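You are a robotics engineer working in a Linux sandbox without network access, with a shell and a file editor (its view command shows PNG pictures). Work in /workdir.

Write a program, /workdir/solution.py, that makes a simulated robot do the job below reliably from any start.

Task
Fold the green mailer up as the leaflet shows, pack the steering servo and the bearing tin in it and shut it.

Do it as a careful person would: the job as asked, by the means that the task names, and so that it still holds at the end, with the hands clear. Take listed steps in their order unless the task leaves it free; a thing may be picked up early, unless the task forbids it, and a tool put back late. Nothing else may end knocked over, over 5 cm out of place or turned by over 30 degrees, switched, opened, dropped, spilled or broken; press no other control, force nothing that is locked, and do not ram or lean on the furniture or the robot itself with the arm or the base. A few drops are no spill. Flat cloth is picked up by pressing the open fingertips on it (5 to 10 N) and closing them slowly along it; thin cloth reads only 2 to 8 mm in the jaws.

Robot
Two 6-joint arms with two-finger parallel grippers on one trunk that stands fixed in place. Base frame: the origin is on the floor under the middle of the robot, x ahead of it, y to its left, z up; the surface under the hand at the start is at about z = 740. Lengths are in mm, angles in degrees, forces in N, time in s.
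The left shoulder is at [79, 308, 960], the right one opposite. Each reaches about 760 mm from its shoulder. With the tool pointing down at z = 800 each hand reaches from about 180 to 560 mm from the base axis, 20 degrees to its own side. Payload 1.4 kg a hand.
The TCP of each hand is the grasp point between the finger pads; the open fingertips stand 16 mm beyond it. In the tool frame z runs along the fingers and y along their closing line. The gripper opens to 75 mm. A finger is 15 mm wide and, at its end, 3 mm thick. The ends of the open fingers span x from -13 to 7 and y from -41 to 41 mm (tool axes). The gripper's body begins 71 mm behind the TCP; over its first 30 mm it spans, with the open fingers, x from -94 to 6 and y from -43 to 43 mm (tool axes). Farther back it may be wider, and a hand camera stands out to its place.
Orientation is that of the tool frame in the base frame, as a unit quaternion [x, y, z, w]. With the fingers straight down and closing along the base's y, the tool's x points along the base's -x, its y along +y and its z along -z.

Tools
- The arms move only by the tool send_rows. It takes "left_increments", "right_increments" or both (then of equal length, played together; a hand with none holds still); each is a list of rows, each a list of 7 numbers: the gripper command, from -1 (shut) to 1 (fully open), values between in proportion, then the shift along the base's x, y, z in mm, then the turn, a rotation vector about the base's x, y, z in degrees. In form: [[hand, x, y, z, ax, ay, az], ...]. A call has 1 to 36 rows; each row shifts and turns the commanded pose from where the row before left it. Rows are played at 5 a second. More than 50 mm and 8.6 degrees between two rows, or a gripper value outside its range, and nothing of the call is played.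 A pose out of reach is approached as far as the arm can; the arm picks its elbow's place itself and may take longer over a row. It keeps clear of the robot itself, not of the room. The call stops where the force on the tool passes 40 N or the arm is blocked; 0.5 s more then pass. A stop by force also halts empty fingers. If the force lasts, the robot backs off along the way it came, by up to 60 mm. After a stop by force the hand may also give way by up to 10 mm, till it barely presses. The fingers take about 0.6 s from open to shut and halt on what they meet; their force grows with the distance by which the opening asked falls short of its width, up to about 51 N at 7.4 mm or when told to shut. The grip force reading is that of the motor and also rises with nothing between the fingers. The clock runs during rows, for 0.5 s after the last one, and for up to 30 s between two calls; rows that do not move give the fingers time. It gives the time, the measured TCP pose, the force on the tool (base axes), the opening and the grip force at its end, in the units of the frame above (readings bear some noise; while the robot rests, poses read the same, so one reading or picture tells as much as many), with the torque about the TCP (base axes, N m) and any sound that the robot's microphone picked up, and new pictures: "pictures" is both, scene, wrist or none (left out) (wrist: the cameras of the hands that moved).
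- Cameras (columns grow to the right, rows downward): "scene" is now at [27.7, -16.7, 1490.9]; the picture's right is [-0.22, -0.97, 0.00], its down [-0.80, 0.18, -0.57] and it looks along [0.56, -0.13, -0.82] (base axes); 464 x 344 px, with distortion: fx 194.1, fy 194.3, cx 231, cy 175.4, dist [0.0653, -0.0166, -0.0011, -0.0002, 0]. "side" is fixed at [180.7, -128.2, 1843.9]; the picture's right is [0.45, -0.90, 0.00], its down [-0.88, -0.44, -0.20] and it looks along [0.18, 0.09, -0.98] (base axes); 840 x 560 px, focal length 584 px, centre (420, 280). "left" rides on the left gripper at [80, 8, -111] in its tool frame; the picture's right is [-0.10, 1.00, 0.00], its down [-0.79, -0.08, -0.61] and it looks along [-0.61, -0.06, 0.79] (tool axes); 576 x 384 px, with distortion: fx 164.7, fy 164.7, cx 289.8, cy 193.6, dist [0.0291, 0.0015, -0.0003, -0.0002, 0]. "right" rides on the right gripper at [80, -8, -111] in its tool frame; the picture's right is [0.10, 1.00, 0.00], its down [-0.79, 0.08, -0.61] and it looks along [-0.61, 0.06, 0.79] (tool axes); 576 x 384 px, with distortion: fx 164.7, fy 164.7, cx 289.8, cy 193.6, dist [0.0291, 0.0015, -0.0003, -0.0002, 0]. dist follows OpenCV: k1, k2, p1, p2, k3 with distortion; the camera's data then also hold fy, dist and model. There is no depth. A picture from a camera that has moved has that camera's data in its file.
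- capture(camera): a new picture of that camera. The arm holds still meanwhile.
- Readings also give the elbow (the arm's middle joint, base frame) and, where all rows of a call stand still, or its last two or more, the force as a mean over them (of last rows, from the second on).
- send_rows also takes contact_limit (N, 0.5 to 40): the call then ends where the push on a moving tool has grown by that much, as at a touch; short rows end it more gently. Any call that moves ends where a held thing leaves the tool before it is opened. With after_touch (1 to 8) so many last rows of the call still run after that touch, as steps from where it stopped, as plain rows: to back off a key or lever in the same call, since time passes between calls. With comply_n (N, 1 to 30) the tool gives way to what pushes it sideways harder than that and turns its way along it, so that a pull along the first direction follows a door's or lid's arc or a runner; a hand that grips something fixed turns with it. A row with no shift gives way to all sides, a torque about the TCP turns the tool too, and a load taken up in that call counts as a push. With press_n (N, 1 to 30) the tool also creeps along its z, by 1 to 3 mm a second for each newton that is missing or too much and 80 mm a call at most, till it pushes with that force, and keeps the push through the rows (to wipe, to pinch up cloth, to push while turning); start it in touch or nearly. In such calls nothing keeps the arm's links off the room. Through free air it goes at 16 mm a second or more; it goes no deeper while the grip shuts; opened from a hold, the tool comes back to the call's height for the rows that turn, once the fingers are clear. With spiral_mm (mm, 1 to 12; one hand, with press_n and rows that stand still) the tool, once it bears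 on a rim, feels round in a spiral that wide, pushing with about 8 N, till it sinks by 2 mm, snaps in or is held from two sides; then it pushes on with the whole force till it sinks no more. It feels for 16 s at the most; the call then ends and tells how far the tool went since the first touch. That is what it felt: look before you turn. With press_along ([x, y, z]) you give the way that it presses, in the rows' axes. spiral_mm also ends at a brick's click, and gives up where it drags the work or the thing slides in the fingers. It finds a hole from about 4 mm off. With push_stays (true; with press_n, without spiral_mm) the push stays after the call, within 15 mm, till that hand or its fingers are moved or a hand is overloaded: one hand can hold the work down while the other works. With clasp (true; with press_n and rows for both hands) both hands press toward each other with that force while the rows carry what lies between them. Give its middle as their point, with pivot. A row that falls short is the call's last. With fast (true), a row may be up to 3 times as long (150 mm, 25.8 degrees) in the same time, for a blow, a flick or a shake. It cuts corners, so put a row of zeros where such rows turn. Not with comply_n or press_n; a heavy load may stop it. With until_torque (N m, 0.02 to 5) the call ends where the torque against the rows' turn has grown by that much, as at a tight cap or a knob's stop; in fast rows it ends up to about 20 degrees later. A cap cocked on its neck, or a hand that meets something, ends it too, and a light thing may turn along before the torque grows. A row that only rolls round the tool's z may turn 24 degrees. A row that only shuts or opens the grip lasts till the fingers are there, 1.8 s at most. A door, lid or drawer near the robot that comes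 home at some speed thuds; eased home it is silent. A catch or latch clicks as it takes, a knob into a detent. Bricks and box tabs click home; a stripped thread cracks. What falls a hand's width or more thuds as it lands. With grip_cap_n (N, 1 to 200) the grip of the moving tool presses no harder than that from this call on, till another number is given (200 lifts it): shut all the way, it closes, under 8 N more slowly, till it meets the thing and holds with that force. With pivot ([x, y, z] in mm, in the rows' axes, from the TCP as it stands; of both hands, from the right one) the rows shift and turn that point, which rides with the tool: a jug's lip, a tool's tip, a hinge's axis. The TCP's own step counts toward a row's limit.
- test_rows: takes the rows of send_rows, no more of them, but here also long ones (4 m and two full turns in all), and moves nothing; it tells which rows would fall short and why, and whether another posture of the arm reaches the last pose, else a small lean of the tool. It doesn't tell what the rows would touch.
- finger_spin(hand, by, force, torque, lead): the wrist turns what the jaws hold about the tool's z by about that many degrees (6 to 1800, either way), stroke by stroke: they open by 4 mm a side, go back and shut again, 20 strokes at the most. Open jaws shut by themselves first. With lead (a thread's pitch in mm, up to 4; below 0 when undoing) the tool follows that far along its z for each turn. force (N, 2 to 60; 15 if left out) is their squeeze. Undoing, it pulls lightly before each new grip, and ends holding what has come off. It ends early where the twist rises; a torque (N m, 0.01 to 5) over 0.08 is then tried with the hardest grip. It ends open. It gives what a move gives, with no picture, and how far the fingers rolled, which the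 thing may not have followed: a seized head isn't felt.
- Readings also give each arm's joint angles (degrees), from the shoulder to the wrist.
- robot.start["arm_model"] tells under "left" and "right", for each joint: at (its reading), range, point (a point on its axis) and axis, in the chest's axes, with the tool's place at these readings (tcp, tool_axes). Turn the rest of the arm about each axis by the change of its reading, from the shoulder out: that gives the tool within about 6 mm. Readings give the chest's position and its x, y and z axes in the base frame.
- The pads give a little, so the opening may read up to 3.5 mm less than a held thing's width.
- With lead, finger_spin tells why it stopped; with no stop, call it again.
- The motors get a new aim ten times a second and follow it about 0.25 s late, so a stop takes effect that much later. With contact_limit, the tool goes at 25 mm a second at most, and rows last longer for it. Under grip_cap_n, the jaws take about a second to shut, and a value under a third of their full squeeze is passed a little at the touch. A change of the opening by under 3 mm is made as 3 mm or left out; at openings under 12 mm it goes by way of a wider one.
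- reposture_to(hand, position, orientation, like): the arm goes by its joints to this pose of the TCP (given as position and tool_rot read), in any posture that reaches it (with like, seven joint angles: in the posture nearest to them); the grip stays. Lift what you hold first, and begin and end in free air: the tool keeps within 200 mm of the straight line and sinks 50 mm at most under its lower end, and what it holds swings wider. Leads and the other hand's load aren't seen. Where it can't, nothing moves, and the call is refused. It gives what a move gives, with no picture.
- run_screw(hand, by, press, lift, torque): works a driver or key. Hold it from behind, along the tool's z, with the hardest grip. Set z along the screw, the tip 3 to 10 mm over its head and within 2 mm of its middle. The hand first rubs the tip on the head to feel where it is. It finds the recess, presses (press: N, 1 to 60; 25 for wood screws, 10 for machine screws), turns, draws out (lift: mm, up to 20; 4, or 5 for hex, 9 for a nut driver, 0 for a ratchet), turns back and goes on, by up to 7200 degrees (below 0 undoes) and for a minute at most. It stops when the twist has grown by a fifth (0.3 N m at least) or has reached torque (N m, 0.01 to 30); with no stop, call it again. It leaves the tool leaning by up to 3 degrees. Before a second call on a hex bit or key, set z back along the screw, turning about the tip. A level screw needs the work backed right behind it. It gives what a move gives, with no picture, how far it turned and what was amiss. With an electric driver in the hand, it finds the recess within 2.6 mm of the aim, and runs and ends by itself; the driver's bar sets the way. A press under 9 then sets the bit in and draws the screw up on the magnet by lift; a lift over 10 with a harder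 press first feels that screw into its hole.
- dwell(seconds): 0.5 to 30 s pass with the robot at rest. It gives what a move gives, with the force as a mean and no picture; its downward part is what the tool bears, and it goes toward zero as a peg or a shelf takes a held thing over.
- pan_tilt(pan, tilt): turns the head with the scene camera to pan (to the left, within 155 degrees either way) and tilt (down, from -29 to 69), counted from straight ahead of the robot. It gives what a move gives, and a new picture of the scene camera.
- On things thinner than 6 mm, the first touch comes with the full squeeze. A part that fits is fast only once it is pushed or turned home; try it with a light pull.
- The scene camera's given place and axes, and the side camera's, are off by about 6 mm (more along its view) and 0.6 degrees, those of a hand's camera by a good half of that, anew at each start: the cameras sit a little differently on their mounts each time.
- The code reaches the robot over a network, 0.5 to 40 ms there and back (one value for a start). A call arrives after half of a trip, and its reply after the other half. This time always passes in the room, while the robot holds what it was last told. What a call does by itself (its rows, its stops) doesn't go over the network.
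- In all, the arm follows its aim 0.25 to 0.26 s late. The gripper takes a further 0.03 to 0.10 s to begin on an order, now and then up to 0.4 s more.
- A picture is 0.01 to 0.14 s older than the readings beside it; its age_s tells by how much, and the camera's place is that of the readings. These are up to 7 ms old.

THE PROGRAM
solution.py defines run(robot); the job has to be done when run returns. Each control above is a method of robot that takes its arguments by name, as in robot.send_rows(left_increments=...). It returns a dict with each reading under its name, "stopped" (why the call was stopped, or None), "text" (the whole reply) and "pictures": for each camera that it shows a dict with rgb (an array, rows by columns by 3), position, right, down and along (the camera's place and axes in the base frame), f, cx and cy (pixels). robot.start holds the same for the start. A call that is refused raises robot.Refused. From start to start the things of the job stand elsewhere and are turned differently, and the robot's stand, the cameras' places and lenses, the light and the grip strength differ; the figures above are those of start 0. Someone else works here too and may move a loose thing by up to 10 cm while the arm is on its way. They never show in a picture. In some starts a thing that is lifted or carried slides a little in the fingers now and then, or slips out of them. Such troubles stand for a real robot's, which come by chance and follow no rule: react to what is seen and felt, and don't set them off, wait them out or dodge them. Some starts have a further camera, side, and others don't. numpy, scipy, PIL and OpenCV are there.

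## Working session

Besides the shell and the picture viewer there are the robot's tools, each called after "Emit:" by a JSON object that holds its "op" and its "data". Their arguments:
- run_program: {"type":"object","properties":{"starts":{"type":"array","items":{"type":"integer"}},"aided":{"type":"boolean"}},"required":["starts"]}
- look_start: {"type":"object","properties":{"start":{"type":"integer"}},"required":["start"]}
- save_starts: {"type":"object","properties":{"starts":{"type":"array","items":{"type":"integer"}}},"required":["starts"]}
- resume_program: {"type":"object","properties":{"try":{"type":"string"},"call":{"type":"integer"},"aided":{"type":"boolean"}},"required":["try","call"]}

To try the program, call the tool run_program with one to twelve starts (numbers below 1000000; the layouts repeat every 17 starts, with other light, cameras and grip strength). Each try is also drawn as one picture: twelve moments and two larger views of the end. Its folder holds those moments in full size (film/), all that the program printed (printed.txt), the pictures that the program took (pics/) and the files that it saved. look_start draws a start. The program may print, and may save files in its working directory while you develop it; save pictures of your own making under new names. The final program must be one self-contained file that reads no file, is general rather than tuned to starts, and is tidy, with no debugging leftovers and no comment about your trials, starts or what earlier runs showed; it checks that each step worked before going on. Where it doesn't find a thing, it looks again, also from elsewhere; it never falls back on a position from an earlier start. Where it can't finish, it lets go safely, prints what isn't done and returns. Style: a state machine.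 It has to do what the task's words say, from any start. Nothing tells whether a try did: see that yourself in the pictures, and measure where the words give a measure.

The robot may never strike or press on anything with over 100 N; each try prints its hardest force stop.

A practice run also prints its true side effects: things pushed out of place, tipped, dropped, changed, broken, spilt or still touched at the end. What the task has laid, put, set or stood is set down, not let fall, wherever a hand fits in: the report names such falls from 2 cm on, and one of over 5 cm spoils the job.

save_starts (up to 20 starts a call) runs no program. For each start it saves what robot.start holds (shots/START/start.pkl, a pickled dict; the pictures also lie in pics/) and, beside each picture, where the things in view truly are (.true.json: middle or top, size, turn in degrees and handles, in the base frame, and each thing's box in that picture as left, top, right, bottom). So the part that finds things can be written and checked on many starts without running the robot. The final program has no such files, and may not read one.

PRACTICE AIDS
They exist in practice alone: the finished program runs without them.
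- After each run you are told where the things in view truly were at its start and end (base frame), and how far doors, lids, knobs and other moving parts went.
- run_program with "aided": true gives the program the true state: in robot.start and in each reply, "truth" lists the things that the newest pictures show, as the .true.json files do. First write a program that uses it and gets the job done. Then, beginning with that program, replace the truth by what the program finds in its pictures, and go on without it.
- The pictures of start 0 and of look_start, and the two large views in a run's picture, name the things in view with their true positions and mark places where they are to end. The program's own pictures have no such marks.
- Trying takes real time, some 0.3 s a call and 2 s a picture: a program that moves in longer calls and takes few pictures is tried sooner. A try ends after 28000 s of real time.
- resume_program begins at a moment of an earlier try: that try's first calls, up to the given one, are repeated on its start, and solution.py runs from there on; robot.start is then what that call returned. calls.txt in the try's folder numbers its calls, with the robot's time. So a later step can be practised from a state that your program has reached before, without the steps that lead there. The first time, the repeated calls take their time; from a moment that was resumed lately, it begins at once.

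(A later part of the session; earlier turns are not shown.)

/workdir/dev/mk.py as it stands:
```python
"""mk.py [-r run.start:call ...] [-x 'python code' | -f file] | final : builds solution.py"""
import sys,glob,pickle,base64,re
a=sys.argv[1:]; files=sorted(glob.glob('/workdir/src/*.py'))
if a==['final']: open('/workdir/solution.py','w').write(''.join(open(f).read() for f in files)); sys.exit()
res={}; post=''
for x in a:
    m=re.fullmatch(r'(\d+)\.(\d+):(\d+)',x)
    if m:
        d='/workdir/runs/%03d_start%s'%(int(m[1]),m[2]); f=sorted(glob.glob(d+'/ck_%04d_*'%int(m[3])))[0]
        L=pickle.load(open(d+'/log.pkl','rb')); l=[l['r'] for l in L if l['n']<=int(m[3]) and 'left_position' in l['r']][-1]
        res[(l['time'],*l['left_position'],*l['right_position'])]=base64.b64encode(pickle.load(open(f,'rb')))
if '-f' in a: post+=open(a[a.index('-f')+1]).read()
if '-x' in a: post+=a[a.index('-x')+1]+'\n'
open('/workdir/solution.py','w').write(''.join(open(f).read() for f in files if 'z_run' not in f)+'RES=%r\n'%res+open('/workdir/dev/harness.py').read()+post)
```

```bash
cd /workdir && ls && cat tmp/y.py && wc -l src/*
```

```text
dev
old
pics
runs
shots
solution.py
src
start0
tmp
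STOP=lambda job: job.state[0]!='learn'
_ag=agreeing
def agreeing(h,s,m):
    o=_ag(h,s,m); say('views',len(s),'kept',len(o),'miss all %.2f kept %.2f'%(calibrate(h,s,m)[1],calibrate(h,o,m)[1])); return o
    86 src/a_base.py
   142 src/b_card.py
   130 src/c_arm.py
   339 src/d_sight.py
   307 src/e_rig.py
   206 src/f_bench.py
   143 src/g_flat.py
   266 src/h_fold.py
   223 src/i_lid.py
   131 src/j_pack.py
   149 src/k_job.py
     2 src/z_run.py
  2124 total
```

```bash
cd /workdir && python3 dev/mk.py -f tmp/y.py && cat src/g_flat.py
```

```text
# ------------------------------------------------------------------ steps: getting ready

GAZES = [(0, 62), (0, 50), (20, 58), (-20, 58)]  # the head's pan and tilt
# Where a hand looks at the blank from: ahead of, outward of and above its middle, and its posture.
LOOKOUTS = [(-40, 60, 150, 0, 0, 30), (-20, -30, 80, 17, 6, 70), (-60, 120, 80, 39, 6, 90),
            (0, 130, 90, 42, 0, 0), (-70, 100, 100, -17, 6, -20), (-70, 0, 80, 6, 39, 30),
            (10, 40, 120, -11, 17, 110), (20, 120, 150, 27, 31, 120), (-30, 70, 70, 11, 11, 50)]


class Layout(Bench):
    """Learning how the arms truly stand, and putting the mailer where it is worked on."""

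    def learn(self):
        """Fits the arms' errors and the scene camera to views of the flat blank."""
        self.park(*self.hands)
        blank, sightings = self.seek_blank(), []
        for hand in self.hands:
            hand.errors = ERRORS_EXPECTED.copy()
        for hand in self.hands:
            self.sight_blank(hand, blank, sightings)
        scene = self.rig.survey()
        if blank.gap(track(search_place(blank, [scene]), [scene])) > 4:
            raise Trouble("the mailer has moved")
        mailer, miss = calibrate(self.hands, agreeing(self.hands, sightings, blank), blank)
        if miss > 2 or place_camera(mailer, scene, (10, 6, 4, 3, 3), 9, 0.7) is None:
            raise Trouble("the views of the mailer don't agree")
        self.rig.scene_camera = scene.position, scene.axes, decoys_in(scene, mailer)
        for thing in self.things:
            thing.spot(scene, vec(450, 0), 600, 4)
        self.mailer, self.table = mailer, Table(scene, mailer, self.things)

    def seek_blank(self):
        """Turns the head till the scene camera shows the flat blank. Gives its place."""
        for pan, tilt in GAZES:
            self.rig.aim_head(pan, tilt)
            scene = self.rig.survey()
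            blank, match = find_blank(scene)
            if match > 0.6:
                return track(blank, [scene])
        raise Trouble("the flat mailer isn't in sight")

    def sight_blank(self, hand, blank, sightings):
        """Adds views of the blank from a hand's lookouts to the sightings."""
        estimate, count = calibrate(self.hands, sightings, blank)[0] if sightings else blank, 0
        x, y = np.clip(blank.origin[0], 330, 430), max(hand.side * blank.origin[1], -60)  # no arm is to be stretched
        for ahead, out, up, *lean in LOOKOUTS:
            spot = vec(x + ahead, hand.side * (y + out), TABLE + up)
            way = hand.eased(spot, posture(hand.side, *lean), 75)
            if not hand.reaches([way], 10):
                continue
            self.go(hand, way, Way(rows=4), pace=45)
            view = self.rig.look(hand)
            view.position = blank.to_world(estimate.to_own(view.position))
            view.axes = blank.axes @ estimate.axes.T @ view.axes
            covariance = place_camera(blank, view, (28, 20, 14, 10, 6, 4, 3, 3), 15, 4)
            if covariance is not None:
                sightings.append((hand, hand.angles, view, covariance))
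                count += 1
                if count == 2:
                    estimate, _ = calibrate(self.hands, sightings, blank)
        self.park(hand)
        if count < 5:
            raise Trouble(f"the {hand.hand} camera had too few good views of the mailer")

    def work_place(self, yaw, ahead, depth=170):
        """The mailer before the robot at that yaw, with room to turn there and depth free behind its middle."""
        m = self.mailer
        on_the_way = [m.moved(0, 0, by) for by in np.linspace(0, wrap(yaw - m.yaw), 10)]
        swept = np.vstack([outline for pose in on_the_way for outline in pose.outlines()]) - m.origin
        depth = max(depth, (swept[:, 0] - LEAFLET_SLOPE * swept[:, 2]).max() + 20)
        return Mailer([min(max(ahead, self.table.near + 65), self.table.far - depth), 0, m.origin[2]], yaw, m.angles)

    def sideways(self):
        """Where the blank is to lie for its first creases."""
        m = self.mailer
        return self.work_place(m.yaw + wrap((0 if m.axes[1, 1] > 0 else 180) - m.yaw), 355)

    def slide(self):
        """Drags the flat blank under a fingertip."""
        m = self.mailer
        hand, way = self.left if m.origin[1] > 0 else self.right, self.sideways().origin - m.origin
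        stroke = 1.4 * way + 10 * unit(way)  # the fingertip slips as it drags
        spot = m.origin + vec(np.clip(330 - m.origin[0] - min(stroke[0], 0), -30, 40), 0, CARD)
        self.press(hand, spot, posture(hand.side, 20, 15, 70), 9)
        self.go(hand, Way(push=9 * (0.55 * unit(way) - EZ), rows=2), Way(spot + stroke), Way(rows=1), pace=10)
        self.mailer = m.moved(*way[:2], 0)
        self.lift_off(hand, 60)

    def spin(self):
        """Pins the flat blank in its middle and draws it round by the edge of a side flap or of a wing.

        The fingertip always trails toward its own shoulder, since it jams on the table when it leads."""
        m, goal = self.mailer, self.sideways()
        by = goal.yaw - m.yaw
        hand = self.left if by > 0 else self.right
        pin, edge, outward, bearing = self.other(hand), vec(-170 * hand.side, 50, 0), EY, 0
        wing = vec(129 * hand.side, 176, 0)
        if hand is self.lid_side() and norm((m.to_world(wing) - hand.points[0])[:2]) < 600:
            edge, outward = wing, hand.side * EX
        elif hand is self.lid_side():
            by, bearing = hand.side * max(abs(by) - 55, 20), 45

        def way(angle, gap=0):
            turned = m.moved(0, 0, angle)
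            spot, normal = turned.to_world(edge), turned.axes @ outward
            reach = (spot - hand.points[0]) * vec(1, 1, 0)
            slope = np.interp(norm(reach), [330, 480, 640], [0.1, 0.27, 0.78])
            tool = frame(slope * unit(reach) - EZ, turn(EZ, -hand.side * bearing) @ -reach)
            tip = spot + normal * (stand_off(tool, normal) + gap) + stand_off(tool, EZ) * EZ
            return Way(tip, tool, push=-5 * EZ - 4 * normal * (gap == 0), rows=1)

        self.press(pin, m.origin + CARD * EZ, posture(pin.side, 35, 15, 90), 5)
        first = way(0, 12)
        self.approach(hand, first.tip + 70 * EZ, first.tool, 0)
        self.descend(hand, first.tip + 6 * EZ, first.tool, 20)
        self.go(hand, Way(first.tip, push=-EZ, rows=6), Way(rows=2), Way(push=first.push, rows=4),
                way(0)._replace(rows=4))
        self.go(hand, *map(way, np.linspace(0, by, int(abs(by) / 3) + 3)), Way(rows=2))
        self.mailer = m.moved(0, 0, by)
        self.go(hand, Way(way(by, 10).tip + 10 * EZ, push=RELAXED, rows=3))
        self.stand_by(hand)
        self.lift_off(pin, 60)

    def shift(self, goal):
        """Moves the mailer by its upright front wall."""
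        m = self.mailer
        by, way = wrap(goal.yaw - m.yaw), goal.origin - m.origin
        hand = self.lid_side() if abs(m.axes[1, 1]) > 0.4 else self.left if m.origin[1] > -20 else self.right
        tool = self.over_front(hand, 12)
        grip = m.to_own(self.grip_front(hand, 22 * hand.side, 18, tool, opening=30, cap=25))
        shares = np.linspace(0, 1, int(max(abs(by) / 4, norm(way) / 12)) + 3)
        poses = [m.moved(*share * way[:2], share * by) for share in shares]
        self.go(hand, *[Way(pose.to_world(grip), pose.axes @ m.axes.T @ tool, rows=1) for pose in poses], Way(rows=2))
        self.rig.settle([hand], 3)
        self.mailer = poses[-1]
        self.release_front(hand)

    def over_front(self, hand, slope):
        """Tool axes that straddle the front wall, the fingers sloping away from the shoulder."""
        along = toward(self.mailer.axes[:, 0], self.mailer.origin - hand.points[0])
        return frame(along * np.tan(np.radians(slope)) - EZ, -along)
```

Emit:
{"op": "run_program", "data": {"starts": [4006,4014,3002,4003], "aided": true}}

```text
start 4006: the program ran to its end; ended at 70 s after 38 calls; force stops 0; side effects: none; picture: runs/112_start4006/film.png
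truly, at the start (base frame, mm): green mailer middle [440.0, 125.0, 741.0], turned -70.0 degrees; steering servo middle [480.0, 342.0, 750.0], turned -82.0 degrees; green mailer inside top [443.0, 126.0, 743.0], turned -70.0 degrees; bearing tin middle [436.0, -275.0, 748.0], turned -84.0 degrees; green mailer left inner wall middle [377.0, 300.0, 741.0], turned to 0.0 degrees (shut 90.0, open 0.0); green mailer left wall top middle [388.0, 269.0, 741.0], turned to 0.0 degrees (shut 90.0, open 0.0); green mailer left outer wall middle [399.0, 238.0, 741.0], turned to -0.0 degrees (shut 90.0, open 0.0); green mailer left front ear middle [325.0, 202.0, 741.0], turned to -0.0 degrees (shut 90.0, open 0.0); green mailer left back ear middle [479.0, 257.0, 741.0], turned to 0.0 degrees (shut 90.0, open 0.0)
truly, at the end (base frame, mm): green mailer middle [440.0, 125.0, 741.0], turned -70.0 degrees; steering servo middle [480.0, 342.0, 750.0], turned -82.0 degrees; green mailer inside top [443.0, 126.0, 743.0], turned -70.0 degrees; bearing tin middle [436.0, -275.0, 748.0], turned -84.0 degrees; green mailer left inner wall middle [377.0, 300.0, 741.0], turned to 0.0 degrees (shut 90.0, open 0.0); green mailer left wall top middle [388.0, 269.0, 741.0], turned to 0.0 degrees (shut 90.0, open 0.0); green mailer left front ear middle [325.0, 202.0, 741.0], turned to -0.0 degrees (shut 90.0, open 0.0); green mailer left outer wall middle [399.0, 238.0, 741.0], turned to -0.0 degrees (shut 90.0, open 0.0); green mailer left back ear middle [479.0, 257.0, 741.0], turned to 0.0 degrees (shut 90.0, open 0.0); green mailer left lid wing middle [562.0, 276.0, 741.0], turned to 0.0 degrees (shut 90.0, open 0.0); green mailer front wall middle [361.0, 97.0, 741.0], turned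 to 0.0 degrees (shut 90.0, open 0.0)
truly, parts that move: green mailer left inner wall turns from 90 (shut) to 0 (open) degrees: 0 at the start, 0 to 0 on the way, 0 at the end; green mailer left wall top turns from 90 (shut) to 0 (open) degrees: 0 at the start, 0 to 0 on the way, 0 at the end; green mailer left outer wall turns from 90 (shut) to 0 (open) degrees: -0 at the start, -0 to -0 on the way, -0 at the end; green mailer left front ear turns from 90 (shut) to 0 (open) degrees: -0 at the start, -0 to -0 on the way, -0 at the end; green mailer left back ear turns from 90 (shut) to 0 (open) degrees: 0 at the start, 0 to 0 on the way, 0 at the end; green mailer left lid wing turns from 90 (shut) to 0 (open) degrees: 0 at the start, 0 to 0 on the way, 0 at the end; green mailer front wall turns from 90 (shut) to 0 (open) degrees: 0 at the start, 0 to 0 on the way, 0 at the end; green mailer back wall turns from 90 (shut) to 0 (open) degrees: -0 at the start, -0 to -0 on the way, -0 at the end
38 END inspect

start 4014: the program ran to its end; ended at 73 s after 40 calls; force stops 0; side effects: none; picture: runs/112_start4014/film.png
truly, at the start (base frame, mm): green mailer middle [443.0, 142.0, 741.0], turned -102.0 degrees; steering servo middle [431.0, 402.0, 750.0], turned -120.0 degrees; green mailer inside top [447.0, 141.0, 743.0], turned -102.0 degrees; bearing tin middle [463.0, -229.0, 748.0], turned -66.0 degrees; green mailer right front ear middle [340.0, 50.0, 741.0], turned to -0.0 degrees (shut 90.0, open 0.0); green mailer right inner wall middle [405.0, -40.0, 741.0], turned to 0.0 degrees (shut 90.0, open 0.0); green mailer right wall top middle [411.0, -8.0, 741.0], turned to 0.0 degrees (shut 90.0, open 0.0); green mailer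 right outer wall middle [418.0, 24.0, 741.0], turned to -0.0 degrees (shut 90.0, open 0.0); green mailer front wall middle [361.0, 159.0, 741.0], turned to 0.0 degrees (shut 90.0, open 0.0); green mailer right back ear middle [500.0, 16.0, 741.0], turned to 0.0 degrees (shut 90.0, open 0.0); green mailer left front ear middle [385.0, 268.0, 741.0], turned to -0.0 degrees (shut 90.0, open 0.0); green mailer left inner wall middle [481.0, 324.0, 741.0], turned to 0.0 degrees (shut 90.0, open 0.0); green mailer back wall middle [525.0, 125.0, 741.0], turned to -0.0 degrees (shut 90.0, open 0.0); green mailer left wall top middle [474.0, 292.0, 741.0], turned to 0.0 degrees (shut 90.0, open 0.0); green mailer right lid wing middle [584.0, 9.0, 741.0], turned to 0.0 degrees (shut 90.0, open 0.0); green mailer left outer wall middle [467.0, 260.0, 741.0], turned to -0.0 degrees (shut 90.0, open 0.0)
truly, at the end (base frame, mm): green mailer middle [443.0, 142.0, 741.0], turned -102.0 degrees; steering servo middle [431.0, 402.0, 750.0], turned -120.0 degrees; green mailer inside top [447.0, 141.0, 743.0], turned -102.0 degrees; bearing tin middle [463.0, -229.0, 748.0], turned -66.0 degrees; green mailer left front ear middle [385.0, 268.0, 741.0], turned to -0.0 degrees (shut 90.0, open 0.0); green mailer left inner wall middle [481.0, 324.0, 741.0], turned to 0.0 degrees (shut 90.0, open 0.0); green mailer left wall top middle [474.0, 292.0, 741.0], turned to 0.0 degrees (shut 90.0, open 0.0); green mailer left outer wall middle [467.0, 260.0, 741.0], turned to -0.0 degrees (shut 90.0, open 0.0); green mailer front wall middle [361.0, 159.0, 741.0], turned to 0.0 degrees (shut 90.0, open 0.0); green mailer left back ear middle [546.0, 234.0, 741.0], turned to 0.0 degrees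 (shut 90.0, open 0.0)
truly, parts that move: green mailer right front ear turns from 90 (shut) to 0 (open) degrees: -0 at the start, -0 to -0 on the way, -0 at the end; green mailer right inner wall turns from 90 (shut) to 0 (open) degrees: 0 at the start, 0 to 0 on the way, 0 at the end; green mailer right wall top turns from 90 (shut) to 0 (open) degrees: 0 at the start, 0 to 0 on the way, 0 at the end; green mailer right outer wall turns from 90 (shut) to 0 (open) degrees: -0 at the start, -0 to -0 on the way, -0 at the end; green mailer front wall turns from 90 (shut) to 0 (open) degrees: 0 at the start, 0 to 0 on the way, 0 at the end; green mailer right back ear turns from 90 (shut) to 0 (open) degrees: 0 at the start, 0 to 0 on the way, 0 at the end; green mailer left front ear turns from 90 (shut) to 0 (open) degrees: -0 at the start, -0 to -0 on the way, -0 at the end; green mailer left inner wall turns from 90 (shut) to 0 (open) degrees: 0 at the start, 0 to 0 on the way, 0 at the end
40 END inspect

start 3002: the program ran to its end; ended at 73 s after 40 calls; force stops 0; side effects: none; picture: runs/112_start3002/film.png
truly, at the start (base frame, mm): green mailer middle [473.0, -131.0, 741.0], turned -64.0 degrees; steering servo middle [536.0, 174.0, 750.0], turned -95.0 degrees; green mailer inside top [477.0, -129.0, 743.0], turned -64.0 degrees; bearing tin middle [562.0, -459.0, 748.0], turned -107.0 degrees; green mailer right front ear middle [449.0, -267.0, 741.0], turned to -0.0 degrees (shut 90.0, open 0.0)
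truly, at the end (base frame, mm): green mailer middle [473.0, -131.0, 741.0], turned -64.0 degrees; steering servo middle [536.0, 174.0, 750.0], turned -95.0 degrees; green mailer inside top [477.0, -129.0, 743.0], turned -64.0 degrees; bearing tin middle [562.0, -459.0, 748.0], turned -107.0 degrees; green mailer right front ear middle [449.0, -267.0, 741.0], turned to -0.0 degrees (shut 90.0, open 0.0); green mailer front wall middle [399.0, -168.0, 741.0], turned to 0.0 degrees (shut 90.0, open 0.0); green mailer right inner wall middle [555.0, -297.0, 741.0], turned to 0.0 degrees (shut 90.0, open 0.0); green mailer right wall top middle [541.0, -268.0, 741.0], turned to 0.0 degrees (shut 90.0, open 0.0); green mailer right outer wall middle [527.0, -239.0, 741.0], turned to -0.0 degrees (shut 90.0, open 0.0); green mailer left front ear middle [351.0, -67.0, 741.0], turned to -0.0 degrees (shut 90.0, open 0.0)
truly, parts that move: green mailer right front ear turns from 90 (shut) to 0 (open) degrees: -0 at the start, -0 to -0 on the way, -0 at the end; green mailer front wall turns from 90 (shut) to 0 (open) degrees: 0 at the start, 0 to 0 on the way, 0 at the end; green mailer right wall top turns from 90 (shut) to 0 (open) degrees: 0 at the start, 0 to 0 on the way, 0 at the end; green mailer right inner wall turns from 90 (shut) to 0 (open) degrees: 0 at the start, 0 to 0 on the way, 0 at the end; green mailer right outer wall turns from 90 (shut) to 0 (open) degrees: -0 at the start, -0 to -0 on the way, -0 at the end; green mailer left front ear turns from 90 (shut) to 0 (open) degrees: -0 at the start, -0 to -0 on the way, -0 at the end; green mailer left wall top turns from 90 (shut) to 0 (open) degrees: 0 at the start, 0 to 0 on the way, 0 at the end; green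 mailer left inner wall turns from 90 (shut) to 0 (open) degrees: 0 at the start, 0 to 0 on the way, 0 at the end
40 END inspect

start 4003: the program ran to its end; ended at 71 s after 38 calls; force stops 0; side effects: none; picture: runs/112_start4003/film.png
truly, at the start (base frame, mm): green mailer middle [407.0, -181.0, 741.0], turned -108.0 degrees; steering servo middle [484.0, 186.0, 750.0], turned -83.0 degrees; green mailer inside top [410.0, -183.0, 743.0], turned -108.0 degrees; bearing tin middle [458.0, -413.0, 748.0], turned -96.0 degrees; green mailer left front ear middle [362.0, -51.0, 741.0], turned to -0.0 degrees (shut 90.0, open 0.0); green mailer left wall top middle [453.0, -35.0, 741.0], turned to 0.0 degrees (shut 90.0, open 0.0); green mailer left inner wall middle [463.0, -4.0, 741.0], turned to 0.0 degrees (shut 90.0, open 0.0); green mailer front wall middle [327.0, -156.0, 741.0], turned to 0.0 degrees (shut 90.0, open 0.0); green mailer left outer wall middle [443.0, -66.0, 741.0], turned to -0.0 degrees (shut 90.0, open 0.0); green mailer right inner wall middle [351.0, -358.0, 741.0], turned to 0.0 degrees (shut 90.0, open 0.0); green mailer right wall top middle [360.0, -328.0, 741.0], turned to 0.0 degrees (shut 90.0, open 0.0); green mailer right front ear middle [295.0, -263.0, 741.0], turned to -0.0 degrees (shut 90.0, open 0.0); green mailer right outer wall middle [370.0, -296.0, 741.0], turned to -0.0 degrees (shut 90.0, open 0.0); green mailer left back ear middle [518.0, -100.0, 741.0], turned to 0.0 degrees (shut 90.0, open 0.0); green mailer right back ear middle [451.0, -312.0, 741.0], turned to 0.0 degrees (shut 90.0, open 0.0); green mailer back wall middle [486.0, -206.0, 741.0], turned to -0.0 degrees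 (shut 90.0, open 0.0)
truly, at the end (base frame, mm): green mailer middle [407.0, -181.0, 741.0], turned -108.0 degrees; steering servo middle [484.0, 186.0, 750.0], turned -83.0 degrees; green mailer inside top [410.0, -183.0, 743.0], turned -108.0 degrees; bearing tin middle [458.0, -413.0, 748.0], turned -96.0 degrees; green mailer right inner wall middle [351.0, -358.0, 741.0], turned to 0.0 degrees (shut 90.0, open 0.0); green mailer right wall top middle [360.0, -328.0, 741.0], turned to 0.0 degrees (shut 90.0, open 0.0); green mailer right front ear middle [295.0, -263.0, 741.0], turned to -0.0 degrees (shut 90.0, open 0.0); green mailer right outer wall middle [370.0, -296.0, 741.0], turned to -0.0 degrees (shut 90.0, open 0.0); green mailer right back ear middle [451.0, -312.0, 741.0], turned to 0.0 degrees (shut 90.0, open 0.0); green mailer front wall middle [327.0, -156.0, 741.0], turned to 0.0 degrees (shut 90.0, open 0.0); green mailer right lid wing middle [534.0, -328.0, 741.0], turned to 0.0 degrees (shut 90.0, open 0.0); green mailer back wall middle [486.0, -206.0, 741.0], turned to -0.0 degrees (shut 90.0, open 0.0); green mailer lid middle [564.0, -231.0, 741.0], turned to -0.0 degrees (shut 90.0, open 0.0)
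truly, parts that move: green mailer left front ear turns from 90 (shut) to 0 (open) degrees: -0 at the start, -0 to -0 on the way, -0 at the end; green mailer left wall top turns from 90 (shut) to 0 (open) degrees: 0 at the start, 0 to 0 on the way, 0 at the end; green mailer left inner wall turns from 90 (shut) to 0 (open) degrees: 0 at the start, 0 to 0 on the way, 0 at the end; green mailer front wall turns from 90 (shut) to 0 (open) degrees: 0 at the start, 0 to 0 on the way, 0 at the end; green mailer left outer wall turns from 90 (shut) to 0 (open) degrees: -0 at the start, -0 to -0 on the way, -0 at the end; green mailer right inner wall turns from 90 (shut) to 0 (open) degrees: 0 at the start, 0 to 0 on the way, 0 at the end; green mailer right wall top turns from 90 (shut) to 0 (open) degrees: 0 at the start, 0 to 0 on the way, 0 at the end; green mailer right front ear turns from 90 (shut) to 0 (open) degrees: -0 at the start, -0 to -0 on the way, -0 at the end
38 END inspect
```

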